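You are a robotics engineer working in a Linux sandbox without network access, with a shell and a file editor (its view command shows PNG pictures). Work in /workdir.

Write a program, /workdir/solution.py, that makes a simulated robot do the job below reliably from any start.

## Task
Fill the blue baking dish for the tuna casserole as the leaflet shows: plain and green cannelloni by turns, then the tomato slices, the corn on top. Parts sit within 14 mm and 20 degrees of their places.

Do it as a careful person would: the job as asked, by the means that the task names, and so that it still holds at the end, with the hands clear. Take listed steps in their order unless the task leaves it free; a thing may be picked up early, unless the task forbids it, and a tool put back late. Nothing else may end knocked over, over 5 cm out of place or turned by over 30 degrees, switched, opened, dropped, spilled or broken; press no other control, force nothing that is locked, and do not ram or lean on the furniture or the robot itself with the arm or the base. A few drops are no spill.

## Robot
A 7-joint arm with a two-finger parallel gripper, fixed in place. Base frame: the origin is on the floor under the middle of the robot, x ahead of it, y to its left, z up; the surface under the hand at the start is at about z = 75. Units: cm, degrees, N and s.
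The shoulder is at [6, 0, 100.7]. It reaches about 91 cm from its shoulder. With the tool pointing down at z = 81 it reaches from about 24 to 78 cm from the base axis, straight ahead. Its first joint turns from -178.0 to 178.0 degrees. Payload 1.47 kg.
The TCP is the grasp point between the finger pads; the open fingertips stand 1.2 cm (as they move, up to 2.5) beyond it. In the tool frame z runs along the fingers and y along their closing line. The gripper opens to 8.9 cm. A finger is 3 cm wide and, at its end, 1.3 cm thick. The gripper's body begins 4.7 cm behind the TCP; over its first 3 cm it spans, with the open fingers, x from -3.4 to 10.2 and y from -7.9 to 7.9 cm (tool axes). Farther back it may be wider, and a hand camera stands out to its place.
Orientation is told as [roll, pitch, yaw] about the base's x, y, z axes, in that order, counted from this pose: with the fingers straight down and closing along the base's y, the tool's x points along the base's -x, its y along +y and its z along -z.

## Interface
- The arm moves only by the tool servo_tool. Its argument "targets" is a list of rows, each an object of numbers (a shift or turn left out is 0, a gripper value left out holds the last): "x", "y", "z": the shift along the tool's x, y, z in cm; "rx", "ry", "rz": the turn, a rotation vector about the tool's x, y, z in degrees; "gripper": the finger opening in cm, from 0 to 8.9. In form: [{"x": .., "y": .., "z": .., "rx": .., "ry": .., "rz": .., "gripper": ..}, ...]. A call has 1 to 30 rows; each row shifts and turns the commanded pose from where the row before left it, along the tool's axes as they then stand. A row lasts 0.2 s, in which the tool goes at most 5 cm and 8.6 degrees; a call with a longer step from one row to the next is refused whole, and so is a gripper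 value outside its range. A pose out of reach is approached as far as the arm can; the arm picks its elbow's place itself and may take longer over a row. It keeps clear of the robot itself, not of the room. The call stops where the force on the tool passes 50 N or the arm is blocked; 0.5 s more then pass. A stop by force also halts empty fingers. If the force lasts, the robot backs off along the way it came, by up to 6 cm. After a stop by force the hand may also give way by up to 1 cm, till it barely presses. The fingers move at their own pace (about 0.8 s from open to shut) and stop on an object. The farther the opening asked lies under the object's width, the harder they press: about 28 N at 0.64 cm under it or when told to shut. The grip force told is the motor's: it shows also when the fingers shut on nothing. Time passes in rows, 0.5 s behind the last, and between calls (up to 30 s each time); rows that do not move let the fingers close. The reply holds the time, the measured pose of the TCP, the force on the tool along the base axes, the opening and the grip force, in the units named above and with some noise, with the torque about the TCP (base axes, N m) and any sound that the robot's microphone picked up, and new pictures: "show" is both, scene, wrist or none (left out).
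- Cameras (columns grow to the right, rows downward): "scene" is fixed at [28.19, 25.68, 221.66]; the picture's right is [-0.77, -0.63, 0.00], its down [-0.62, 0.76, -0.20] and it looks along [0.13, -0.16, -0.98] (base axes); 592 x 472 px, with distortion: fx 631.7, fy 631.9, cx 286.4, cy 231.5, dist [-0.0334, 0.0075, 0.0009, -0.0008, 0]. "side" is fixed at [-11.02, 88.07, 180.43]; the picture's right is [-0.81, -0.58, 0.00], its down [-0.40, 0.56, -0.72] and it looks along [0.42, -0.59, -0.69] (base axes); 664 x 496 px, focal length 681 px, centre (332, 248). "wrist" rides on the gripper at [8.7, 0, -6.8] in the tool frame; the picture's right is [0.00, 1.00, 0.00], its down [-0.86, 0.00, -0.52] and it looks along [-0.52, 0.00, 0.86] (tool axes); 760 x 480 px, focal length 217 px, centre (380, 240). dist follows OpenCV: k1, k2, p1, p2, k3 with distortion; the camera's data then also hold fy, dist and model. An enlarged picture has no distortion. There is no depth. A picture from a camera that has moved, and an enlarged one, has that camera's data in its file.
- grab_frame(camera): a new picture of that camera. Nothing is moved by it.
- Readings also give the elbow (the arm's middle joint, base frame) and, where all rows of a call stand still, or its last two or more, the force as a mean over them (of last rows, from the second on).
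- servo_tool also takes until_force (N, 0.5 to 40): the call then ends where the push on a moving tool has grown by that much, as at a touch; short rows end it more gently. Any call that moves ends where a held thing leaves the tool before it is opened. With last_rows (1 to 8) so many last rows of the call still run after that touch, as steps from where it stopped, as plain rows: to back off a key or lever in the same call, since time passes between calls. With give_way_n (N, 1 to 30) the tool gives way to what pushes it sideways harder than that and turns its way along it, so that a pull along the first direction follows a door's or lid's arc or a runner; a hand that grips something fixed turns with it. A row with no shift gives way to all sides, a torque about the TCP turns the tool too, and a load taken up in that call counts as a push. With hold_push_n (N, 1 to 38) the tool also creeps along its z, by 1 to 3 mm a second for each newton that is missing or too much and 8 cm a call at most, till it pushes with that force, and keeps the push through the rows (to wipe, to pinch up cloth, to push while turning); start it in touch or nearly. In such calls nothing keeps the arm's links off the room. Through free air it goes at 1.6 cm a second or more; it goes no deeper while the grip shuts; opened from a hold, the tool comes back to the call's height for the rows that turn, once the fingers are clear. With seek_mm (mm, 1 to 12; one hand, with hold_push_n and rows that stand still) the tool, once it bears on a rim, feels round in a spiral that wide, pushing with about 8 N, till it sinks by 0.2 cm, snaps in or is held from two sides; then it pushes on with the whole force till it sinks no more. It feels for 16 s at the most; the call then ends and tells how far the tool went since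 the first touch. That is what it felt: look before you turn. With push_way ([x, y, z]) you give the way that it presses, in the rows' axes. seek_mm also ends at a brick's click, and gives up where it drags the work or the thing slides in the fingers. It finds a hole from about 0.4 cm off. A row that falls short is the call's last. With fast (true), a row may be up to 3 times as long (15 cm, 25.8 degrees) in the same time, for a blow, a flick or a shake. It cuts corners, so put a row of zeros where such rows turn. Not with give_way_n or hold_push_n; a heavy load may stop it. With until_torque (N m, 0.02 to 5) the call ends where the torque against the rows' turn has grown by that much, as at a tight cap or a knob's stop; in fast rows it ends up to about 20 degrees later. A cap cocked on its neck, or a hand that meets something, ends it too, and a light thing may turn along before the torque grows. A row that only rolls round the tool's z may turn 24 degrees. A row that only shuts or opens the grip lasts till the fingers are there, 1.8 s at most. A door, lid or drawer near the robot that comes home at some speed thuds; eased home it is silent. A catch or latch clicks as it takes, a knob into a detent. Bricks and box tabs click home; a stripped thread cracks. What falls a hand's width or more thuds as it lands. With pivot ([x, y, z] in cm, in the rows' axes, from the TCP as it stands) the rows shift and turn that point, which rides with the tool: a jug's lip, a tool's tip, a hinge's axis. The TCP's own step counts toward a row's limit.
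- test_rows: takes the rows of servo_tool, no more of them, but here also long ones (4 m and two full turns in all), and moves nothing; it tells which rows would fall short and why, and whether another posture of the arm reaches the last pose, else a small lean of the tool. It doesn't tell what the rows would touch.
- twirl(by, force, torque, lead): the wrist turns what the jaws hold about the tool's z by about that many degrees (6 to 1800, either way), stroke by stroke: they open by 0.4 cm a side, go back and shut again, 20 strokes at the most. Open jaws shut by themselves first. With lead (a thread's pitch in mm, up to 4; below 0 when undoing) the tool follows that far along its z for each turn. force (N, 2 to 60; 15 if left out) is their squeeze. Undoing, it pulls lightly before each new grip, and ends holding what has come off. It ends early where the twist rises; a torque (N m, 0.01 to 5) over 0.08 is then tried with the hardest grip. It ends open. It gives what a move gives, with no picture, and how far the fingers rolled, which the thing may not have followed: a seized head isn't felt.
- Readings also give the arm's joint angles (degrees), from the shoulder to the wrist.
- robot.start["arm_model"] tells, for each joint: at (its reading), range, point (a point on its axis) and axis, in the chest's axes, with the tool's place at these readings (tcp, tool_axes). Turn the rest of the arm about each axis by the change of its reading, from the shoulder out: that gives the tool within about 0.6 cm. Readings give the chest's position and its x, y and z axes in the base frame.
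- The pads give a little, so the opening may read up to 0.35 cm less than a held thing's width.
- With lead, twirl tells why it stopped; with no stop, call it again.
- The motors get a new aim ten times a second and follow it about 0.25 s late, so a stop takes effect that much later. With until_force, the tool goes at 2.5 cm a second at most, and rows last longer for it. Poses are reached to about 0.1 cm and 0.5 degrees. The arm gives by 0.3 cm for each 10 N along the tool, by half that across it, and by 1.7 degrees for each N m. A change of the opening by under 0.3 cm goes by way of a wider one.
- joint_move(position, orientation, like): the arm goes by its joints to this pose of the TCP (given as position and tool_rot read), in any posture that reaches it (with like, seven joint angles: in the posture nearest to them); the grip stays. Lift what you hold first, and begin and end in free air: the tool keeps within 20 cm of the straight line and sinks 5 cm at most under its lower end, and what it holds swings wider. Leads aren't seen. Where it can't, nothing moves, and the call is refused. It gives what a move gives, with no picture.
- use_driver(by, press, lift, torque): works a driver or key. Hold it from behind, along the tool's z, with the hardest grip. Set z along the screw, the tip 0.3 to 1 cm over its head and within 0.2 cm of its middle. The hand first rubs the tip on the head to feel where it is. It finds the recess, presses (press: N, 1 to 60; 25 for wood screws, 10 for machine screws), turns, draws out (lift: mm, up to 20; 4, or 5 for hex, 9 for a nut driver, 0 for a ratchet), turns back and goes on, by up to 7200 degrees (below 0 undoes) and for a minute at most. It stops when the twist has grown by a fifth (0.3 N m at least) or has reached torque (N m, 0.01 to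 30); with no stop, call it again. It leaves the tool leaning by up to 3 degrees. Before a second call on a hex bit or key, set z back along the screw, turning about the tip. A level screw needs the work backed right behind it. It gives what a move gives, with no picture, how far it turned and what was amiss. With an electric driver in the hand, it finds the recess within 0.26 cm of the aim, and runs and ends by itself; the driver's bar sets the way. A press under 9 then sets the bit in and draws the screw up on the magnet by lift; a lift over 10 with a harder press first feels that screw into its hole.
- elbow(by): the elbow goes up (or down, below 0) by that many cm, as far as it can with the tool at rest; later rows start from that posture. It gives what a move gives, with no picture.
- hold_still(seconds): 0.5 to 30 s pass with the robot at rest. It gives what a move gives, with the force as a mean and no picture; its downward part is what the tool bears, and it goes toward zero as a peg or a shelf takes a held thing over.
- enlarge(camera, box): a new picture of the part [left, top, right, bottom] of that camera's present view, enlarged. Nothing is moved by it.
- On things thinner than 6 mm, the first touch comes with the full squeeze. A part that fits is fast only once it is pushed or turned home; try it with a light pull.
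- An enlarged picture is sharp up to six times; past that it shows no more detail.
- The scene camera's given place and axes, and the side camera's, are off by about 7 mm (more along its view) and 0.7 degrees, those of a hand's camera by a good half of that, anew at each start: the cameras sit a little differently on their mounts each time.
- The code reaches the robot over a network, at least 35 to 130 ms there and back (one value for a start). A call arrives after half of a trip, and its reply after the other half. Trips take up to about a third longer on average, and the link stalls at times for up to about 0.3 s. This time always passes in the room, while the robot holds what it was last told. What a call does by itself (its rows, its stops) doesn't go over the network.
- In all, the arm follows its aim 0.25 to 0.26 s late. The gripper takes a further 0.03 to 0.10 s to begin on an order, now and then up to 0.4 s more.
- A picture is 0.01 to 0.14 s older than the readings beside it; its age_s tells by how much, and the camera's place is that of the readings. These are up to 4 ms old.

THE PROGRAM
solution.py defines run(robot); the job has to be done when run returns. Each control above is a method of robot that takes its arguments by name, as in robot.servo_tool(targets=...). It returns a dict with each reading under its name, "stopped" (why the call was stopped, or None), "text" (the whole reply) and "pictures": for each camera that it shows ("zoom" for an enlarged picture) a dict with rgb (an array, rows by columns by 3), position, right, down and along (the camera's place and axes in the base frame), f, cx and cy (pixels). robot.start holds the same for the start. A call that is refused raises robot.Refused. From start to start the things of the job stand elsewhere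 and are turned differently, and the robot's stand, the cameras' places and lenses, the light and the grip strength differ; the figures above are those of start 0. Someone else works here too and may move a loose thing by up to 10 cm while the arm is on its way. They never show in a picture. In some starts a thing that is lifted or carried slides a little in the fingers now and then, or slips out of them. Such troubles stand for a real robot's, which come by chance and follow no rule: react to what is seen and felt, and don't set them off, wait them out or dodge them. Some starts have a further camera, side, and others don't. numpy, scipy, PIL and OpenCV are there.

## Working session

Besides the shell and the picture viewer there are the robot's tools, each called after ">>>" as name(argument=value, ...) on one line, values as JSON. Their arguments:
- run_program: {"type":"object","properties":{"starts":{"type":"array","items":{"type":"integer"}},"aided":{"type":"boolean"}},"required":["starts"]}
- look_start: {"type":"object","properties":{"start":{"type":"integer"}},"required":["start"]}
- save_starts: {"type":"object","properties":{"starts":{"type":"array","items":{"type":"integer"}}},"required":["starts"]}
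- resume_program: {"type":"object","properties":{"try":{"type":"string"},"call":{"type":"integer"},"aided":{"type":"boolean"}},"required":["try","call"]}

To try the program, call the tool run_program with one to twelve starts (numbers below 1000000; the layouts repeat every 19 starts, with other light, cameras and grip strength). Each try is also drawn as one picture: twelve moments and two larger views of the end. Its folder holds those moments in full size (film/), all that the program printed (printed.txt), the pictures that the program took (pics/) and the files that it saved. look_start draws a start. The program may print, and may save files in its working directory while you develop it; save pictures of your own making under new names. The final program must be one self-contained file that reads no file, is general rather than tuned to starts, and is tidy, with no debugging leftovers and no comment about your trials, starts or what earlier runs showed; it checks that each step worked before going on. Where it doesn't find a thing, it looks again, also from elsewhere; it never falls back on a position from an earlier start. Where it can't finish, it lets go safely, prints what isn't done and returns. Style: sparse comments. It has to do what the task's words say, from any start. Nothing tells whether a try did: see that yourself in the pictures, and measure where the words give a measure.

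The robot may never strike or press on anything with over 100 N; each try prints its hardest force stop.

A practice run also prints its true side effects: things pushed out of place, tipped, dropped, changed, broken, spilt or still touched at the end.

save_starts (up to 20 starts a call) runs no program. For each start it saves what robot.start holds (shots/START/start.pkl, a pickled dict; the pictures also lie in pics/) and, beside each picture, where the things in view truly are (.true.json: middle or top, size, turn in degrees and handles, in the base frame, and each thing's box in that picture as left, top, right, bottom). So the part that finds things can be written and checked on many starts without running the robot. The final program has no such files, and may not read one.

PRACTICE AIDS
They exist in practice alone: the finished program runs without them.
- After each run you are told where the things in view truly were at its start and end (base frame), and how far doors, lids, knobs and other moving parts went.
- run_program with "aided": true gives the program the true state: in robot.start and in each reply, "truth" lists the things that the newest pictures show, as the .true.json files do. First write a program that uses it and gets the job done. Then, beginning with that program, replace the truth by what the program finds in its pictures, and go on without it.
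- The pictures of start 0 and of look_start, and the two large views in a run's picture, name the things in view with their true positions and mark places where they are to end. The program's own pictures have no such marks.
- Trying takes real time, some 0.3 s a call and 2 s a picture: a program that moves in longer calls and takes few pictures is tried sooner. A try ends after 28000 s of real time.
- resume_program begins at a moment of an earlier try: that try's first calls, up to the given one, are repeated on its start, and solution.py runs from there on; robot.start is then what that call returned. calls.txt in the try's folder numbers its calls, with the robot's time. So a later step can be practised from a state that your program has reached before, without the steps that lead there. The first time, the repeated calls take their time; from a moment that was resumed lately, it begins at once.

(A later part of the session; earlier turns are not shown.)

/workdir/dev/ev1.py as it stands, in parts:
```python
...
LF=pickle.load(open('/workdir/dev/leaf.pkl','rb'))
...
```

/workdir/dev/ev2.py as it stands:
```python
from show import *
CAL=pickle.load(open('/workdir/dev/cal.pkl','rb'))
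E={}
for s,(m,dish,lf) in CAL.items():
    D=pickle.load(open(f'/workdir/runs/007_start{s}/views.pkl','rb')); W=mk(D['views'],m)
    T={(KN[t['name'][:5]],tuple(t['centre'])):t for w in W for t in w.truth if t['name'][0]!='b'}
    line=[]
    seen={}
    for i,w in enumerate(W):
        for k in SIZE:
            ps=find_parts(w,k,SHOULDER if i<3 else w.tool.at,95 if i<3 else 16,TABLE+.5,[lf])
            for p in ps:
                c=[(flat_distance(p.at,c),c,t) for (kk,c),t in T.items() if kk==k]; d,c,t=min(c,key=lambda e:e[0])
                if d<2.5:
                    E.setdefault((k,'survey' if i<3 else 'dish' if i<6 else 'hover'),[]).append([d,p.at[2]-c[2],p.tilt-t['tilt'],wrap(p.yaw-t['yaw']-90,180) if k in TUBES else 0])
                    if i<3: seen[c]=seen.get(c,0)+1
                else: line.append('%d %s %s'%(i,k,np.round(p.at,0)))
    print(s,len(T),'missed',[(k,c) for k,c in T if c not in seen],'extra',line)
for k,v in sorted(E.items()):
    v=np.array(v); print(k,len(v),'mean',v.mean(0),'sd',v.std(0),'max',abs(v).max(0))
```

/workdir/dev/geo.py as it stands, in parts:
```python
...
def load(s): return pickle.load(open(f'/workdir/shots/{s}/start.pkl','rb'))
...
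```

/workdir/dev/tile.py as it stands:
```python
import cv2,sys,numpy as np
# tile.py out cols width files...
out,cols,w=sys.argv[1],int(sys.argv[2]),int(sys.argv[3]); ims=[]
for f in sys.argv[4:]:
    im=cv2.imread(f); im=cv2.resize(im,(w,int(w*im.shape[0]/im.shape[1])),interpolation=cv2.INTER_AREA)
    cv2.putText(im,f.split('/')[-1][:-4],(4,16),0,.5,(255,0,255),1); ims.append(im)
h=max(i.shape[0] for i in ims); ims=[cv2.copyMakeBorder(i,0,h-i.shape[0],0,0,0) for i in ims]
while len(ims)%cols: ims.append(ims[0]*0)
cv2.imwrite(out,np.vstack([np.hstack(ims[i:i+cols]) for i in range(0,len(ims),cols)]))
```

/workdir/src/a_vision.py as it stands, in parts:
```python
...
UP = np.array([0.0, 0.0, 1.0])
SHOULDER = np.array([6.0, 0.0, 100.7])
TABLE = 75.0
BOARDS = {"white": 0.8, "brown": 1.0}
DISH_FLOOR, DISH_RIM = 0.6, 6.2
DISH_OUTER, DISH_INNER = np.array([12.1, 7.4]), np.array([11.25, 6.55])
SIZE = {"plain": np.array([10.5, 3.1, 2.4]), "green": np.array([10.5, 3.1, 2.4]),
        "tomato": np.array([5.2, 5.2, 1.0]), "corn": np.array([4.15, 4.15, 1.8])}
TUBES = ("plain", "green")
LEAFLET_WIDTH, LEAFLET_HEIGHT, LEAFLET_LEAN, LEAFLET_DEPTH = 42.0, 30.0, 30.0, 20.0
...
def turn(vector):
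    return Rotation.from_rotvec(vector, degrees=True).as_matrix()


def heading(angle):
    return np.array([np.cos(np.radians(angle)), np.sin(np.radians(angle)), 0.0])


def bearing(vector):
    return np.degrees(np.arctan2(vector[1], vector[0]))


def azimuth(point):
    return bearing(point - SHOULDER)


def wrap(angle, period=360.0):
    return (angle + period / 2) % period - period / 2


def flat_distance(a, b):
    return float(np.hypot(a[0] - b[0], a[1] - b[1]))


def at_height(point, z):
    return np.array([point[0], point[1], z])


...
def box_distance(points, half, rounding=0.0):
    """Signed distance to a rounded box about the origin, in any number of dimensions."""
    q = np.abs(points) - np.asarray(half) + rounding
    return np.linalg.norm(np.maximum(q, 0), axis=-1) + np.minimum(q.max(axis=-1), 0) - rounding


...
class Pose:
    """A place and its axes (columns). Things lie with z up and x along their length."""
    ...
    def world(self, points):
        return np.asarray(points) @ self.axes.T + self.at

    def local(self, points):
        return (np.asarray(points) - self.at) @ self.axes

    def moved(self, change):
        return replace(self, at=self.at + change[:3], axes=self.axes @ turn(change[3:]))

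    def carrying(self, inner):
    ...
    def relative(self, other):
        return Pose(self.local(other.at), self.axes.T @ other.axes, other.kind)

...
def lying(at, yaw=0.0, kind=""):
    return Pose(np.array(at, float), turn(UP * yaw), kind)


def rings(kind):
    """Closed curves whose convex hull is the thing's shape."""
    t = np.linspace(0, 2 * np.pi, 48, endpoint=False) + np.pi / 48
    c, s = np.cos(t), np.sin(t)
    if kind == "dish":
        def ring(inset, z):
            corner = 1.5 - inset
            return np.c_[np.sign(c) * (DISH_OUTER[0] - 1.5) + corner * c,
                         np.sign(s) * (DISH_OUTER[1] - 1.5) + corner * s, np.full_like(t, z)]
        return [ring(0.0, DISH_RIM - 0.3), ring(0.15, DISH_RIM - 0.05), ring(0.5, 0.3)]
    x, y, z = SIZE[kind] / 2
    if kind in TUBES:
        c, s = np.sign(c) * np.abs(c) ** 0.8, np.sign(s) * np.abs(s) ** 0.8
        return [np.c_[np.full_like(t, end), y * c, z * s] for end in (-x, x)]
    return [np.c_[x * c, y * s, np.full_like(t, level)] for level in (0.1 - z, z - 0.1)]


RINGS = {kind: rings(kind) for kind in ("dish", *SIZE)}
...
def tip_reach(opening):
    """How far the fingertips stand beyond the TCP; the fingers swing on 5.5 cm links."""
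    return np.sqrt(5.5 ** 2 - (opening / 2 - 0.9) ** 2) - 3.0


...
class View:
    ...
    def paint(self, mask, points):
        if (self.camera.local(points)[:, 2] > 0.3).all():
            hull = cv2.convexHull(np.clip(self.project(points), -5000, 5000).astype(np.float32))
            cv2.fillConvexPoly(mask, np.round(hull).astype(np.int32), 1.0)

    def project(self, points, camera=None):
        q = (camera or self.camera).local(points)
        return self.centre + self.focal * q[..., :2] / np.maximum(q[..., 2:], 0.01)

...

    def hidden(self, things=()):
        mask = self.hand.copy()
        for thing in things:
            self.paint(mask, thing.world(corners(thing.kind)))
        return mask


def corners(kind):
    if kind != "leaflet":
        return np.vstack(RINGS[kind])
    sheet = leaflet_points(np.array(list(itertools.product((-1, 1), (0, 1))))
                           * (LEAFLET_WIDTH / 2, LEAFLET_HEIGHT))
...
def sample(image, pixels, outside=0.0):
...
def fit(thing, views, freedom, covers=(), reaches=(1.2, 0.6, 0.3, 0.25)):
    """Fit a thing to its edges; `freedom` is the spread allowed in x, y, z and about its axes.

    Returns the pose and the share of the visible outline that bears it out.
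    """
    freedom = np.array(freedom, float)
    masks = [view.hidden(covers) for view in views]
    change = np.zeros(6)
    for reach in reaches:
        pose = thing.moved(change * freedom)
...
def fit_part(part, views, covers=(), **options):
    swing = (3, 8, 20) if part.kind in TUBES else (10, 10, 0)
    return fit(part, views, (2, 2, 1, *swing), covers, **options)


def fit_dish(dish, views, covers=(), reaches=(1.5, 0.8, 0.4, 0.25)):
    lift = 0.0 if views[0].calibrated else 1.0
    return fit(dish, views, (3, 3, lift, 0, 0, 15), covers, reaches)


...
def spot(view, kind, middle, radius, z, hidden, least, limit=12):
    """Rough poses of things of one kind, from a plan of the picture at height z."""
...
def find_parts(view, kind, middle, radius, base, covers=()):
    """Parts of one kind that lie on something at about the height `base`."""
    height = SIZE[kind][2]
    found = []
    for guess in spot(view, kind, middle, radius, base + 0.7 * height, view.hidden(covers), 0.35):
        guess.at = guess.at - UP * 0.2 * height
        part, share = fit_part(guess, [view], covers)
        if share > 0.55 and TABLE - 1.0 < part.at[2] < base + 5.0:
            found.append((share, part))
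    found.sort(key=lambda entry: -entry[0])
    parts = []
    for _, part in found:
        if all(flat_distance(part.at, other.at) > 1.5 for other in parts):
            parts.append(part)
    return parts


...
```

View /workdir/start0/pics/000_side.png

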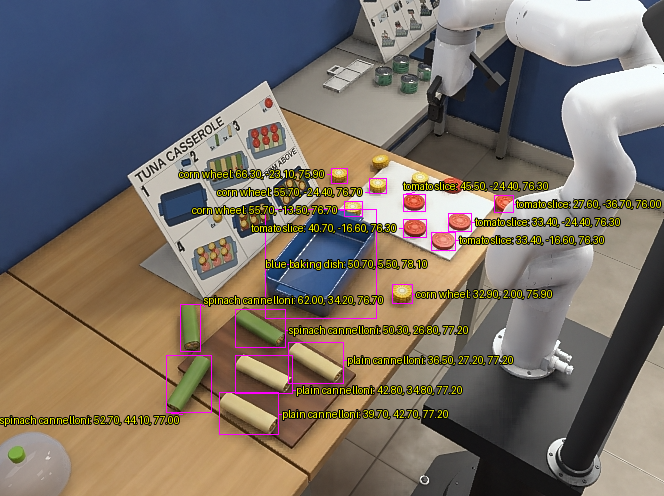

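```bash
cd /workdir && cat dev/geo.py; cd dev; cat > lay.py <<'E'
from ev1 import *
import json
for s in range(19):
    T=[]
    for c in ('scene','side','wrist'):
        for f in glob.glob(f'/workdir/shots/{s}/**/*{c}.true.json',recursive=True):
            t=json.load(open(f)); t=t if isinstance(t,list) else t.get('things',t)
            T+=t
    U={tuple(t['centre']):t for t in T}
    d=[t for t in U.values() if t['name'][:4]=='blue'][0]
    P=LF[s]; mid=(P[2]+P[3])/2; ly=bearing(P[2]-P[3]); lf=lying(mid,ly)
    c=np.array(d['centre'])
    print(s,len(U),'dish',c[:2],'r %.0f az %.0f'%(flat_distance(c,SHOULDER),azimuth(c)),'yaw',d['yaw'],'leaf yaw %.0f'%ly,'rel %.0f'%wrap(d['yaw']-ly,180),'dish in leaf',lf.local(c)[:2], 'near', sorted([round(float(box_distance(lying(c,d['yaw']).local(t['centre'])[:2],DISH_OUTER)),1) for t in U.values() if t is not d])[:2],'leafgap',sorted([round(float(box_distance(lf.local(t['centre'])[:2]-(0,10),(21,10))),1) for t in U.values() if t is not d])[:2])
print(list(U.values())[:3])
E
python lay.py; python tile.py ../view/a.png 3 600 ../runs/006_start14/pics/{023,029,058,092,105,116,126,138,149}_wrist.png
```

```text
import numpy as np,cv2,json,glob,pickle
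def load(s): return pickle.load(open(f'/workdir/shots/{s}/start.pkl','rb'))
def pic(path):
    p=json.load(open(path[:-4]+'.json'))
    for k in ('position','right','down','along','dist'):
        if k in p: p[k]=np.array(p[k],float)
    p['rgb']=cv2.imread(path)[...,::-1].copy(); return p
def axes(p): return np.array([p['right'],p['down'],p['along']],float)
def K(p): return np.array([[p['f'],0,p['cx']],[0,p.get('fy',p['f']),p['cy']],[0,0,1.]])
def proj(p,X):
    X=np.asarray(X,float); c=(X.reshape(-1,3)-p['position'])@axes(p).T
    uv,_=cv2.projectPoints(c,np.zeros(3),np.zeros(3),K(p),p.get('dist',np.zeros(5)))
    return uv.reshape(X.shape[:-1]+(2,))
def rays(p,uv):
    n=cv2.undistortPoints(np.asarray(uv,float).reshape(-1,1,2),K(p),p.get('dist',np.zeros(5))).reshape(-1,2)
    d=np.c_[n,np.ones(len(n))]@axes(p); return d/np.linalg.norm(d,axis=1)[:,None]
def onz(p,uv,z):
    d=rays(p,uv); return p['position']+d*((z-p['position'][2])/d[:,2])[:,None]
def tri(Os,Ds):
    A=0;b=0
    for o,d in zip(Os,Ds):
        M=np.eye(3)-np.outer(d,d); A=A+M; b=b+M@o
    return np.linalg.solve(A,b)
0 16 dish [50.7  5.5] r 45 az 7 yaw -82.0 leaf yaw -89 rel 7 dish in leaf [  0.81 -15.22] near [7.4, 9.0] leafgap [7.5, 8.7]
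1 16 dish [27.  47.7] r 52 az 66 yaw -45.0 leaf yaw -45 rel 0 dish in leaf [  1.59 -18.42] near [4.3, 7.1] leafgap [6.7, 13.2]
2 16 dish [ 48.5 -14.8] r 45 az -19 yaw -89.0 leaf yaw -99 rel 10 dish in leaf [ 10.42 -10.86] near [6.4, 8.4] leafgap [5.1, 8.8]
3 16 dish [46.  -0.4] r 40 az -1 yaw -9.0 leaf yaw -100 rel -89 dish in leaf [  9.97 -16.84] near [5.2, 12.0] leafgap [8.8, 13.6]
4 16 dish [44.7 30. ] r 49 az 38 yaw -45.0 leaf yaw -43 rel -2 dish in leaf [  4.33 -15.84] near [6.3, 7.7] leafgap [7.7, 13.0]
5 16 dish [ 47.4 -16. ] r 44 az -21 yaw -89.0 leaf yaw -91 rel 2 dish in leaf [  4.   -14.17] near [7.5, 7.5] leafgap [9.9, 10.3]
6 16 dish [34.1 40.6] r 49 az 55 yaw -45.0 leaf yaw -43 rel -2 dish in leaf [  4.72 -19.81] near [5.6, 7.1] leafgap [7.2, 9.8]
7 16 dish [42.5  6.3] r 37 az 10 yaw 180.0 leaf yaw -86 rel 86 dish in leaf [  3.06 -25.79] near [5.4, 6.1] leafgap [7.7, 10.0]
8 16 dish [47.8 -5.4] r 42 az -7 yaw -90.0 leaf yaw -86 rel -4 dish in leaf [  1.08 -16.28] near [1.6, 4.1] leafgap [5.5, 6.6]
9 16 dish [37.6 37.1] r 49 az 50 yaw -45.0 leaf yaw -42 rel -3 dish in leaf [  7.08 -19.14] near [5.1, 8.3] leafgap [12.3, 15.7]
10 16 dish [34.2 41.5] r 50 az 56 yaw -46.0 leaf yaw -44 rel -2 dish in leaf [  2.36 -16.71] near [8.2, 8.4] leafgap [5.8, 9.1]
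11 16 dish [ 46.4 -16.4] r 44 az -22 yaw -91.0 leaf yaw -102 rel 11 dish in leaf [  3.19 -18.64] near [4.9, 6.6] leafgap [5.4, 7.2]
12 16 dish [50.3 29. ] r 53 az 33 yaw -94.0 leaf yaw -92 rel -2 dish in leaf [ -5.57 -17.66] near [7.4, 8.8] leafgap [4.3, 13.1]
13 16 dish [32.6 47.8] r 55 az 61 yaw -43.0 leaf yaw -43 rel 0 dish in leaf [ -0.89 -19.38] near [4.6, 8.0] leafgap [7.4, 7.4]
14 16 dish [48.3 -5. ] r 43 az -7 yaw -85.0 leaf yaw -98 rel 13 dish in leaf [ 10.46 -17.71] near [7.3, 7.4] leafgap [9.0, 13.3]
15 16 dish [40.1 43.4] r 55 az 52 yaw -108.0 leaf yaw -45 rel -63 dish in leaf [ 12.02 -22.06] near [7.6, 7.9] leafgap [7.2, 14.0]
16 16 dish [50.8  1. ] r 45 az 1 yaw -92.0 leaf yaw -86 rel -6 dish in leaf [  6.09 -16.85] near [5.3, 9.1] leafgap [10.1, 11.7]
17 16 dish [46.3 -9.3] r 41 az -13 yaw -88.0 leaf yaw -91 rel 3 dish in leaf [  0.68 -12.89] near [7.3, 9.5] leafgap [6.0, 6.7]
18 16 dish [41.7 34. ] r 49 az 44 yaw -46.0 leaf yaw -39 rel -7 dish in leaf [  8.35 -14.06] near [6.0, 7.1] leafgap [9.4, 10.4]
[{'name': 'blue baking dish', 'centre': [41.7, 34.0, 78.1], 'size': [28.0, 14.8, 6.2], 'yaw': -46.0, 'tilt': 0, 'foot_top_z': [75.0, 81.2], 'box': [279, 214, 392, 321]}, {'name': 'plain cannelloni', 'centre': [5.0, 51.7, 76.8], 'size': [3.1, 10.5, 2.4], 'yaw': -100.0, 'tilt': 7, 'foot_top_z': [74.9, 78.6], 'box': [409, 17, 447, 112]}, {'name': 'spinach cannelloni', 'centre': [18.3, 62.2, 76.9], 'size': [3.1, 10.5, 2.4], 'yaw': -85.0, 'tilt': 11, 'foot_top_z': [74.9, 79.0], 'box': [468, 130, 491, 195]}]
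```

View /workdir/view/a.png

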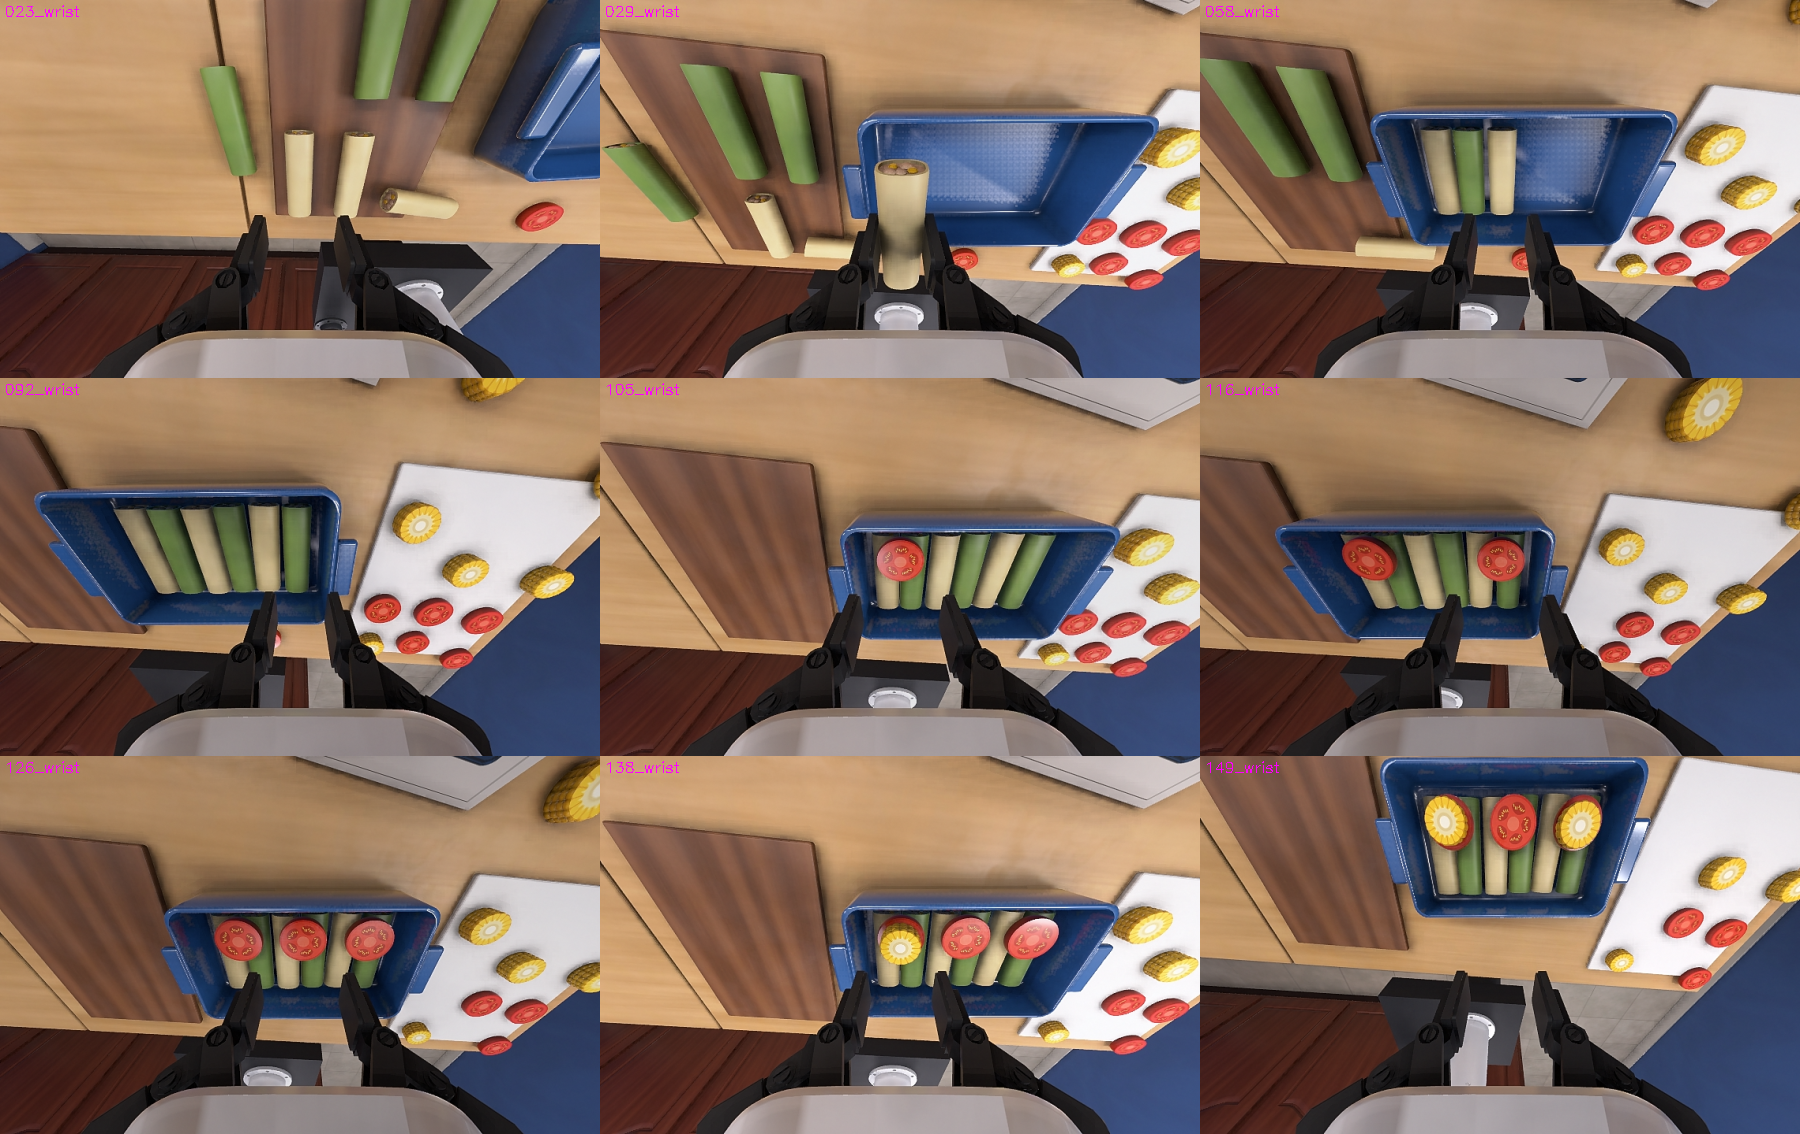

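```bash
cd /workdir && python - <<'E'
import re
p='src/a_vision.py'; s=open(p).read()
s=s.replace('''DISH_FLOOR, DISH_RIM = 0.6, 6.2
DISH_OUTER, DISH_INNER = np.array([12.1, 7.4]), np.array([11.25, 6.55])
SIZE = {"plain": np.array([10.5, 3.1, 2.4]), "green": np.array([10.5, 3.1, 2.4]),
        "tomato": np.array([5.2, 5.2, 1.0]), "corn": np.array([4.15, 4.15, 1.8])}
''','''DISH_FLOOR, DISH_RIM, DISH_WALL = 0.6, 6.2, 0.7
DISH_OUTER = np.array([12.05, 7.35])
SIZE = {"plain": np.array([10.5, 3.06, 2.32]), "green": np.array([10.5, 3.06, 2.2]),
        "tomato": np.array([5.12, 5.12, 0.96]), "corn": np.array([4.05, 4.05, 1.8])}
''')
s=s.replace('''        return replace(self, at=self.at + change[:3], axes=self.axes @ turn(change[3:]))
''','''        """Shifted along its own axes and, with three more numbers, turned about them."""
        axes = self.axes @ turn(change[3:]) if len(change) > 3 else self.axes
        return Pose(self.world(change[:3]), axes, self.kind)
''')
s=s.replace("[ring(0.0, DISH_RIM - 0.3), ring(0.15, DISH_RIM - 0.05), ring(0.5, 0.3)]","[ring(0.0, DISH_RIM - 0.25), ring(0.15, DISH_RIM), ring(0.5, 0.3)]")
open(p,'w').write(s)
E
cd dev && python ev1.py && python - <<'E'
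import pickle,numpy as np
np.set_printoptions(precision=2,suppress=True)
T=pickle.load(open('truemount.pkl','rb')); C=pickle.load(open('cal.pkl','rb'))
d=np.array([C[s][0]-T[s] for s in T]); print(d.mean(0),d.std(0),abs(d).max(0))
E
python ev2.py | tail -13
```

```text
19 dish [-0.03 -0.44] -0.3 moved at [] mount [-0.26 -0.19  0.13 -0.48 -0.25 -0.06] err [-0.01 -0.12] share 0.97 leaf [-0.71 -1.23] 0 0.66 t 0.4 0.3 2.9
20 dish [-0.23  0.38] 0.7 moved at [] mount [ 0.45 -0.11 -1.16 -0.87  0.2   0.05] err [ 0.05 -0.15] share 0.97 leaf [0.13 0.22] 4 0.68 t 0.4 0.4 2.6
21 dish [-0.29 -0.14] 0.6 moved at [8] mount [-0.24 -0.7   0.43 -0.81 -0.16 -0.07] err [0.2  0.11] share 0.98 leaf [1.29 0.6 ] 0 0.65 t 0.4 0.3 2.6
22 dish [-0.36 -0.44] -0.3 moved at [] mount [-0.42 -0.09 -1.17 -0.33 -0.02  0.  ] err [0.16 0.  ] share 0.95 leaf [ 2.31 -2.3 ] -0 0.62 t 0.5 0.4 3.4
23 dish [-0.37 -0.26] -0.1 moved at [] mount [ 0.16 -0.4  -0.74 -0.39 -0.    0.  ] err [ 0.04 -0.12] share 0.99 leaf [-0.66  0.38] -1 0.70 t 0.4 0.3 2.1
24 dish [-0.42  0.17] 0.5 moved at [] mount [-0.   -0.42 -0.69 -0.5  -0.02 -0.01] err [0.01 0.12] share 0.97 leaf [0.75 0.93] -0 0.68 t 0.4 0.3 2.0
26 dish [-0.66  0.48] 0.2 moved at [] mount [ 0.3   0.07  0.17 -0.04  0.13  0.04] err [0.01 0.12] share 0.95 leaf [-1.48  1.14] -1 0.65 t 0.4 0.3 2.4
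28 dish [-0.28 -0.32] -0.2 moved at [] mount [ 0.16 -0.13  0.02 -0.2  -0.02 -0.03] err [-0.03 -0.17] share 0.97 leaf [-0.56 -0.63] -2 0.70 t 0.4 0.3 2.1
32 dish [0.44 0.26] 0.3 moved at [] mount [-0.29  0.19 -0.2  -0.6  -0.09 -0.04] err [-0.09  0.03] share 0.94 leaf [-0.03 -0.95] 0 0.69 t 0.4 0.3 2.0
34 dish [ 0.28 -0.04] -0.6 moved at [] mount [-0.17 -0.16  0.57 -0.07 -0.03 -0.01] err [ 0.16 -0.07] share 0.96 leaf [-1.34 -0.19] -1 0.70 t 0.4 0.3 2.1
36 dish [0.14 0.15] -0.0 moved at [] mount [-0.19 -0.18  0.15 -0.81 -0.09 -0.03] err [-0.    0.21] share 0.99 leaf [0.1  0.22] 1 0.53 t 0.4 0.3 2.0
37 dish [-0.14 -0.17] 1.0 moved at [] mount [ 0.07 -0.62  0.47 -0.7  -0.05 -0.03] err [0.06 0.08] share 0.93 leaf [0.78 0.88] -1 0.69 t 0.3 0.2 2.1
37 15 missed [] extra ['0 tomato [62.  2. 76.]', '0 corn [73. 31. 76.]', '0 corn [76. 11. 76.]', '1 plain [16. 46. 77.]', '1 tomato [62.  2. 77.]', '1 corn [76. 12. 76.]', '1 corn [73. 30. 76.]', '2 plain [19. 47. 77.]', '2 tomato [63.  2. 76.]', '2 corn [73. 31. 76.]', '2 corn [77. 11. 76.]', '9 tomato [62.  2. 76.]']
('corn', 'dish') 33 mean [0.17 0.08 2.05 0.  ] sd [0.09 0.13 1.08 0.  ] max [0.33 0.37 4.66 0.  ]
('corn', 'hover') 43 mean [0.19 0.07 1.41 0.  ] sd [0.14 0.17 0.76 0.  ] max [0.8  0.6  3.81 0.  ]
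('corn', 'survey') 136 mean [ 0.38 -0.14  2.17  0.  ] sd [0.24 0.28 1.52 0.  ] max [1.23 0.76 8.21 0.  ]
('green', 'dish') 7 mean [0.23 0.15 1.17 0.08] sd [0.14 0.22 0.83 1.29] max [0.41 0.48 2.75 2.41]
('green', 'hover') 36 mean [ 0.49 -0.24 -0.13  0.07] sd [0.59 0.31 2.94 1.78] max [2.16 1.12 8.59 5.91]
('green', 'survey') 102 mean [ 0.51 -0.38 -0.1  -0.1 ] sd [0.43 0.34 3.36 2.15] max [ 2.38  1.19 10.69 10.85]
('plain', 'dish') 6 mean [  0.19  -0.01 -89.14   0.34] sd [ 0.08  0.11 89.62  0.6 ] max [  0.29   0.21 179.52   1.12]
('plain', 'hover') 62 mean [ 0.26 -0.07 -9.48 -0.04] sd [ 0.3   0.28 38.66  1.22] max [  1.47   1.1  179.3    5.83]
('plain', 'survey') 76 mean [ 0.44 -0.2  -8.6  -0.08] sd [ 0.32  0.29 34.96  2.33] max [  1.82   0.86 178.25  13.98]
('tomato', 'dish') 13 mean [ 0.37 -0.17  1.48  0.  ] sd [0.15 0.13 2.94 0.  ] max [0.64 0.4  7.35 0.  ]
('tomato', 'hover') 103 mean [ 0.18 -0.1   0.75  0.  ] sd [0.09 0.11 2.48 0.  ] max [ 0.57  0.46 13.36  0.  ]
('tomato', 'survey') 125 mean [ 0.43 -0.27  0.38  0.  ] sd [0.26 0.17 2.9  0.  ] max [ 1.33  0.95 14.68  0.  ]Traceback (most recent call last):
  File "<stdin>", line 3, in <module>
ModuleNotFoundError: No module named 'a_vision'
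```

```bash
cd /workdir && python - <<'E'
p='src/a_vision.py'; s=open(p).read()
s=s.replace('''    def hidden(self, things=()):
        mask = self.hand.copy()
        for thing in things:
            self.paint(mask, thing.world(corners(thing.kind)))
        return mask


def corners(kind):
    if kind != "leaflet":
        return np.vstack(RINGS[kind])
''','''    def hidden(self, covers=()):
        """Mask of what the hand and these things cover; a "rim" covers all outside the dish."""
        mask = self.hand.copy()
        for cover in covers:
            patch = np.zeros_like(mask)
            self.paint(patch, cover.world(corners(cover.kind)))
            mask = np.maximum(mask, 1 - patch if cover.kind == "rim" else patch)
        return mask

    def in_sight(self, thing, hidden):
        """The share of the thing's outline that nothing covers."""
        pixels = self.project(thing.world(corners(thing.kind)))
        return 1.0 - float(sample(hidden, pixels, 1.0).mean())


def corners(kind):
    if kind == "rim":
        return RINGS["dish"][1] * (*(1 - 0.5 / DISH_OUTER), 1)
    if kind != "leaflet":
        return np.vstack(RINGS[kind])
''')
s=s.replace('''        if (self.camera.local(points)[:, 2] > 0.3).all():
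            hull = cv2.convexHull(np.clip(self.project(points), -5000, 5000).astype(np.float32))
            cv2.fillConvexPoly(mask, np.round(hull).astype(np.int32), 1.0)
''','''        """Fill the picture of the points' convex hull, cut off just in front of the camera."""
        depth = self.camera.local(points)[:, 2] - 1.0
        ahead, behind = depth > 0, depth <= 0
        if not ahead.any():
            return
        share = depth[ahead, None] / (depth[ahead, None] - depth[behind])
        cuts = points[ahead, None] + share[..., None] * (points[behind] - points[ahead, None])
        pixels = self.project(np.vstack([points[ahead], cuts.reshape(-1, 3)]))
        hull = cv2.convexHull(pixels.astype(np.float32))
        cv2.fillConvexPoly(mask, np.round(hull).astype(np.int32), 1.0)
''')
s=s.replace('''    height = SIZE[kind][2]
    found = []
    for guess in spot(view, kind, middle, radius, base + 0.7 * height, view.hidden(covers), 0.35):
        guess.at = guess.at - UP * 0.2 * height
        part, share = fit_part(guess, [view], covers)
        if share > 0.55 and TABLE - 1.0 < part.at[2] < base + 5.0:
            found.append((share, part))
''','''    height, hidden = SIZE[kind][2], view.hidden(covers)
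    found = []
    for guess in spot(view, kind, middle, radius, base + 0.7 * height, hidden, 0.35):
        part, share = fit_part(guess.moved(UP * -0.2 * height), [view], covers)
        if share > 0.55 and TABLE - 1.0 < part.at[2] < base + 5.0 and view.in_sight(part, hidden) > 0.75:
            found.append((share, part))
''')
s=s.replace('''def fit_dish(dish,''','''def fit_held(part, view):
    """A held part can only have slid and swung between the pads."""
    def attempt(slide, swing):
        guess = part.moved(np.array([slide, 0, 0, 0, swing, 0]))
        return fit(guess, [view], (2, 0.1, 1, 1, 15, 1))

    best = attempt(0, 0)
    if best[1] < 0.7:
        others = [attempt(slide, swing) for slide in (-1.5, 0, 1.5) for swing in (-25, 0, 25)]
        best = max([best, *others], key=lambda result: result[1])
    return best


def fit_dish(dish,''')
s=s.replace('''`freedom` is the spread allowed in x, y, z and about its axes.''','''`freedom` is the spread allowed along and about its axes.''')
open(p,'w').write(s)
E
cat > src/b_motion.py <<'E'


# ---------------------------------------------------------------- clearance and reach

def extrude(across, along):
    return (np.hypot(np.maximum(across, 0), np.maximum(along, 0))
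            + np.minimum(np.maximum(across, along), 0))


def distance_to(thing, points):
    p = thing.local(points)
    if thing.kind == "dish":
        outside = box_distance(p[..., :2], DISH_OUTER, 1.5)
        wall = extrude(abs(outside + DISH_WALL / 2) - DISH_WALL / 2, p[..., 2] - DISH_RIM)
        return np.minimum(wall, box_distance(abs(p) - (13.0, 0, 5.2), (1.0, 3.3, 1.0)))
    if thing.kind == "leaflet":
        lean = np.radians(LEAFLET_LEAN)
        half = np.array([LEAFLET_WIDTH, LEAFLET_DEPTH, LEAFLET_HEIGHT * np.cos(lean)]) / 2
        block = box_distance(p - half * (0, 1, 1), half)
        return np.maximum(block, p[..., 2] * np.sin(lean) - p[..., 1] * np.cos(lean)) - 1.5
    half = SIZE[thing.kind] / 2
    if thing.kind in TUBES:
        return extrude(box_distance(p[..., 1:], (1.55, 1.2), 0.9), abs(p[..., 0]) - half[0])
    return extrude(np.hypot(p[..., 0], p[..., 1]) - half[0], abs(p[..., 2]) - half[2])


@functools.cache
def hand_balls(opening):
    """The hand's surface as balls in the tool frame: x, y, z and radius."""
    tip, pad = tip_reach(opening), opening / 2
    finger = [(x, out, back) for x in np.linspace(-1.5, 1.5, 5)
              for out in (0.0, 0.75) for back in (0.0, 1.3, 2.6, 3.9)]
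    finger += [(x, 1.3 + 0.07 * back, back) for x in (-1, 0, 1) for back in (0.8, 1.7, 2.6, 3.5)]
    finger += [(x, out, back) for x in (-1.6, 0, 1.6)
               for out, back in ((1.6, 4.3), (2.4, 5.05), (3.2, 5.8), (4.0, 6.4), (4.7, 7.0))]
    balls = [(x, side * (pad + out), tip - back, 0.0) for side in (-1, 1) for x, out, back in finger]
    balls += [(x, y, -4.7, 0.0) for x in (-3.5, 0, 3.5) for y in np.linspace(-5.1, 5.1, 7)]
    balls += [(8.5, 0, -7.0, 2.3), (5.5, 0, -7.2, 2.5), (6.5, 0, -11.0, 3.0)]
    balls += [(0, 0, z, 5.5) for z in (-10.5, -14.5, -18.5, -22.5, -26.5)]
    return np.array(balls)


def wrist_of(tool):
    return tool.world((0, 0, -24.7))


def clearance(tools, opening, things, held=None):
    """Least distance between the things and the hand, forearm and load at these tool poses."""
    balls = hand_balls(round(opening, 1))
    if held:
        load = held.world(corners(held.kind)[::4])
        balls = np.vstack([balls, np.c_[load, np.zeros(len(load))]])
    shares = np.array([[0.12], [0.24], [0.36]])
    points = np.array([np.vstack([tool.world(balls[:, :3]),
                                  wrist_of(tool) * (1 - shares) + (SHOULDER + UP * 12) * shares])
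                       for tool in tools])
    radii = np.r_[balls[:, 3], 6.5, 6.5, 6.5]
    return min((float((distance_to(thing, points) - radii).min()) for thing in things), default=99.0)


def reach_margin(tool):
    """How much farther the arm could stretch or fold, or less than 0 where it can't get there."""
    span, z = wrist_of(tool) - SHOULDER, tool.axes[:, 2]
    along = span @ z
    across = np.linalg.norm(span - along * z)
    return min(64.6 - np.hypot(across - 7.6, along), np.hypot(*span[:2]) - 21.0,
               (145.0 - abs(posture(tool)[3])) / 5)


# ---------------------------------------------------------------- moving

def tool_axes(facing, lean=(0.0, 0.0)):
    """Fingers down with the camera's side towards `facing`, then slanted along `lean`."""
    return turn([lean[1], -lean[0], 0]) @ turn(UP * facing) @ FINGERS_DOWN


def posture(tool):
    """Radius, azimuth, height, the wrist's twist from camera-outward, and the lean (x, y)."""
    lean = heading(bearing(tool.axes[:, 2]))[:2] * tool.tilt
    facing = bearing(turn([-lean[1], lean[0], 0]) @ tool.axes[:, 0])
    around = azimuth(tool.at)
    return np.r_[flat_distance(tool.at, SHOULDER), around, tool.at[2], wrap(facing - around), lean]


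def stance(radius, around, z, twist=0.0, *lean):
    at = at_height(SHOULDER + radius * heading(around), z)
    return Pose(at, tool_axes(around + twist, lean or (0.0, 0.0)))


def steps(postures, stride=4.5):
    """Tool poses, a row apart, through these postures."""
    poses = []
    for a, b in itertools.pairwise(postures):
        d = b - a
        length = np.linalg.norm([d[0], max(a[0], b[0]) * np.radians(d[1]), d[2]])
        count = int(max(length / stride, np.linalg.norm([d[1] + d[3], d[4], d[5]]) / 7.0)) + 1
        poses += [stance(*(a + d * (i + 1) / count)) for i in range(count)]
    return poses


def angle_between(a, b):
    return np.degrees(np.arccos(np.clip((np.trace(a.axes.T @ b.axes) - 1) / 2, -1, 1)))


def cheapest(options, penalty):
    """The (cost, option) with the least cost plus penalty; penalties are never negative."""
    best = (np.inf, None)
    for cost, option in sorted(options, key=lambda entry: entry[0]):
        if cost >= best[0]:
            break
        cost += penalty(option)
        if cost < best[0]:
            best = (cost, option)
    return best


def route(start, goal, opening, things, held):
    """The rows of the shortest low way that keeps clear of the things."""
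    a, b = posture(start), posture(goal)
    wanted = min(1.5, *(clearance([end], opening, things, held) - 0.15 for end in (start, goal)))
    options = [(0.0, [a, b])]
    for inward, sideways, up in itertools.product((0, 5, 10, 16, 24), (0, -8, 8, -16, 16), (0, 3, 7, 25)):
        shift = np.array([-inward, sideways, up, 0, 0, 0])
        for early, late in ((0.3, 0.7), (0.0, 0.7), (0.3, 1.0), (0.0, 1.0)):
            cost = 1 + inward + abs(sideways) + 2 * up + late - early
            options.append((cost, [a, a + early * (b - a) + shift, a + late * (b - a) + shift, b]))

    def penalty(postures):
        poses = steps(postures, 3.0)
        stretch = min(0.0, reach_margin(start)) - min(reach_margin(pose) for pose in poses)
        return 100 * max(0.0, wanted - clearance(poses, opening, things, held)) + 20 * max(0.0, stretch)

    return steps(cheapest(options, penalty)[1])


class Arm:
    def __init__(self, robot):
        self.robot = robot
        self.read(robot.start)

    def read(self, reply):
        self.reply, self.opening = reply, reply["opening"]
        rotation = Rotation.from_euler("xyz", reply["tool_rot"], degrees=True).as_matrix()
        self.tool = Pose(np.array(reply["position"], float), rotation @ REPORTED_ZERO)

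    def unwind(self, goal):
        """Go to the goal in the posture that leaves the wrist free to turn both ways."""
        angles = Rotation.from_matrix(goal.axes @ REPORTED_ZERO).as_euler("xyz", degrees=True)
        self.read(self.robot.joint_move(position=goal.at.tolist(), orientation=angles.tolist(),
                                        like=[float(azimuth(goal.at)), -20, 0, 110, 0, 110, 0]))

    def follow(self, poses, opening=None, **options):
        """Returns whether the tool went all the way."""
        rows = []
        for a, b in itertools.pairwise([self.tool, *poses]):
            step = a.relative(b)
            values = np.r_[step.at, Rotation.from_matrix(step.axes).as_rotvec(degrees=True)]
            rows.append(dict(zip(("x", "y", "z", "rx", "ry", "rz"), values.tolist())))
        if opening is not None:
            rows[0]["gripper"] = float(np.clip(opening, 0.0, 8.9))
        for first in range(0, len(rows), 30):
            self.read(self.robot.servo_tool(targets=rows[first:first + 30], **options))
            if self.reply["stopped"]:
                return False
        return True

    def go(self, goal, stride=4.5, opening=None, **options):
        return self.follow(steps([posture(self.tool), posture(goal)], stride), opening, **options)

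    def feel(self, goal):
        """Move gently until something is touched. Returns how far short of the goal it ended."""
        way = goal.at - self.tool.at
        count = int(np.linalg.norm(way) / 0.3) + 1
        a, b = posture(self.tool), posture(goal)
        self.follow([stance(*(a + (b - a) * (i + 1) / count)) for i in range(count)], until_force=3.0)
        return float((goal.at - self.tool.at) @ way / (np.linalg.norm(way) + 1e-6))

    def grip(self, opening):
        self.follow([self.tool, self.tool], opening)
E
cat > src/c_plans.py <<'E'


# ---------------------------------------------------------------- planning

def gripped_width(kind):
    return 3.1 if kind in TUBES else float(SIZE[kind][0]) + 0.05


def level_axes(part):
    """The part's axes without the roll and slight tilt that pictures can't tell."""
    if part.tilt < 4:
        return turn(UP * part.yaw)
    if part.kind not in TUBES:
        return part.axes
    x = part.axes[:, 0]
    y = heading(part.yaw + 90)
    return np.column_stack([x, y, np.cross(x, y)])


def board_tops(views, points):
    """Height of the table, or of a cutting board on it, under each point."""
    tops = np.full(len(points), TABLE)
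    for view, (colour, thickness) in itertools.product(views, BOARDS.items()):
        pixels = view.project(points * (1, 1, 0) + UP * (TABLE + thickness))
        board = sample(view.maps[colour], pixels) * (1 - sample(view.hand, pixels, 1.0))
        tops[board > 0.5] = TABLE + thickness
    return tops


def grasp_options(part):
    """Ways to hold the part, as (cost, (tool pose, opening on the way in))."""
    width, axes = gripped_width(part.kind), level_axes(part)
    if part.kind in TUBES:
        choices = itertools.product((0, 180), (0, -10, 10, -20, 20, -30, 30),
                                    (0, -7, 7, -14, 14, -19, 19, -24, 24), (0, -1.5, 1.5, -3, 3))
    else:
        choices = itertools.product(range(0, 360, 15), (0, -10, 10, -20, 20, -30, 30, 38, 45, 50), [0], [0])
    for spin, pitch, roll, shift in choices:
        sine, cosine = np.sin(np.radians(pitch)), np.cos(np.radians(pitch))
        if part.kind in TUBES:
            aside, depth = 0.0, 0.55 - 0.6 * abs(sine)
        else:
            # A slanted pad takes a slice near its low corner, which stays above the table.
            aside = np.clip(-3 * sine, -1.0, 1.0)
            depth = (SIZE[part.kind][2] / 2 - 0.2 - (1.5 - abs(aside)) * abs(sine)) / cosine
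        hand = axes @ turn(UP * spin) @ FINGERS_DOWN @ turn([0, pitch, 0]) @ turn([roll, 0, 0])
        tool = Pose(part.at + shift * axes[:, 0] - hand @ (aside, 0, tip_reach(width) - depth), hand)
        cost = 0.03 * abs(pitch) + 0.05 * abs(roll) + 0.3 * abs(shift)
        for slack, extra in ((1.8, 0.0), (1.1, 0.6)):
            yield cost + extra, (tool, round(width + slack, 1))


def plan_grasp(part, things, views, present, failed):
    """The (cost, (tool pose, opening)) of the safest grasp, turning little from `present`."""
    near = [thing for thing in things if distance_to(thing, part.at) < 16 or thing.kind == "leaflet"]
    twist = posture(present)[3]

    def penalty(option):
        tool, opening = option
        if min(reach_margin(tool), reach_margin(tool.moved(UP * -10))) < 0:
            return np.inf
        room = clearance([tool.moved(UP * -back) for back in (0, 1.2, 2.5, 4.5, 7, 10)], opening, near)
        if room < -0.3:
            return np.inf
        tips = np.array([(x, side * (opening / 2 + out), tip_reach(opening))
                         for x in (-1.5, 0, 1.5) for side in (-1, 1) for out in (0.0, 0.5, 1.0)])
        tips = tool.world(tips)
        floor = min(part.at[2] - SIZE[part.kind][2] / 2, TABLE + 1.0)
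        tops = board_tops(views, tips)
        tops[(tops > TABLE) & (tops < floor + 0.4) & (part.tilt < 4)] = floor
        sunk = max(0.0, float((tops - tips[:, 2]).max()))
        repeats = sum(flat_distance(tool.at, old.at) < 2.5 and abs(tool.axes[:, 1] @ old.axes[:, 1]) > 0.9
                      for old in failed)
        own = posture(tool)[3]
        return (6 * max(0.0, 0.8 - room) ** 2 + 0.1 * max(0.0, 3.0 - room) + 4 * sunk + 2 * repeats
                + 0.5 * max(0.0, 1.2 - reach_margin(tool)) + (own / 120) ** 4 + 0.003 * abs(own - twist))

    return cheapest(grasp_options(part), penalty)


def as_gripped(tool, part):
    """The part in the tool frame once the pads have centred and squared it."""
    held = tool.relative(Pose(part.at, level_axes(part), part.kind))
    up = held.axes[:, 2]
    x = np.cross((0, 1, 0), up)
    x /= np.linalg.norm(x)
    return Pose(held.at * (1, 0, 1), np.column_stack([x, np.cross(up, x), up]), part.kind)


def plan_release(aim, held, things, present):
    """The (cost, (tool pose, fall)) that lets the held part go low and close to its aim."""
    if held.kind in TUBES:
        spins, swings = (0, 180), itertools.product((0, -7, 7, -14, 14, -21, 21), (0, -8, 8))
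        shifts, falls = [(0, y) for y in np.arange(-0.6, 0.61, 0.2)], np.arange(0, 2.5, 0.2)
    else:
        spins, swings = range(0, 360, 15), [(0, 0), (-5, 0), (5, 0), (0, -8), (0, 8)]
        shifts, falls = list(itertools.product((-0.5, -0.25, 0, 0.25, 0.5), repeat=2)), (0, 0.3, 0.6)
    opening, twist = gripped_width(held.kind) + RELEASE_GAP, posture(present)[3]
    near = [thing for thing in things if distance_to(thing, aim.at) < 12 or thing.kind == "leaflet"]
    walls = [thing for thing in near if thing.kind not in SIZE]
    parts = [thing for thing in near if thing.kind in SIZE]
    beside = [part for part in parts if part.at[2] > aim.at[2] - 0.7]
    rim = corners(held.kind)[::3]

    places = []
    for x, y in shifts:
        place = aim.moved(np.array([x, y, 0]))
        gap = min((distance_to(part, place.world(rim)).min() for part in beside), default=1.0)
        places.append((1.2 * np.hypot(x, y) + 2.0 * (x * x + y * y) + 6 * max(0.0, 0.2 - gap), place))

    options = []
    for (roll, pitch), spin in itertools.product(swings, spins):
        hand = aim.axes @ turn(UP * spin) @ held.axes.T @ turn([roll, pitch, 0])
        offset = hand @ held.at
        tool = Pose(aim.at - offset, hand)
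        if reach_margin(tool) < 1.0:
            continue
        own = posture(tool)[3]
        cost = (0.06 * abs(roll) + 0.08 * abs(pitch) + 0.02 * tool.tilt
                + (own / 120) ** 4 + 0.002 * abs(own - twist))
        options += [(cost + extra + fall * (1 if held.kind in TUBES else 3), (place.at - offset, hand, fall))
                    for extra, place in places for fall in falls]

    def penalty(option):
        at, hand, fall = option
        tools = [Pose(at + UP * (fall + rise), hand) for rise in (0, 1.5, 3.5, 6)]
        return (8 * max(0.0, 0.25 - clearance(tools, opening, walls))
                + 8 * max(0.0, 0.05 - clearance(tools[:1], opening, parts))
                + max(0.0, 0.5 - clearance(tools[:1], opening, beside)) * (held.kind not in TUBES))

    cost, option = cheapest(options, penalty)
    if option is None:
        return cost, None
    at, hand, fall = option
    return cost, (Pose(at + UP * fall, hand), fall)
E
```

```text
(no output)
```

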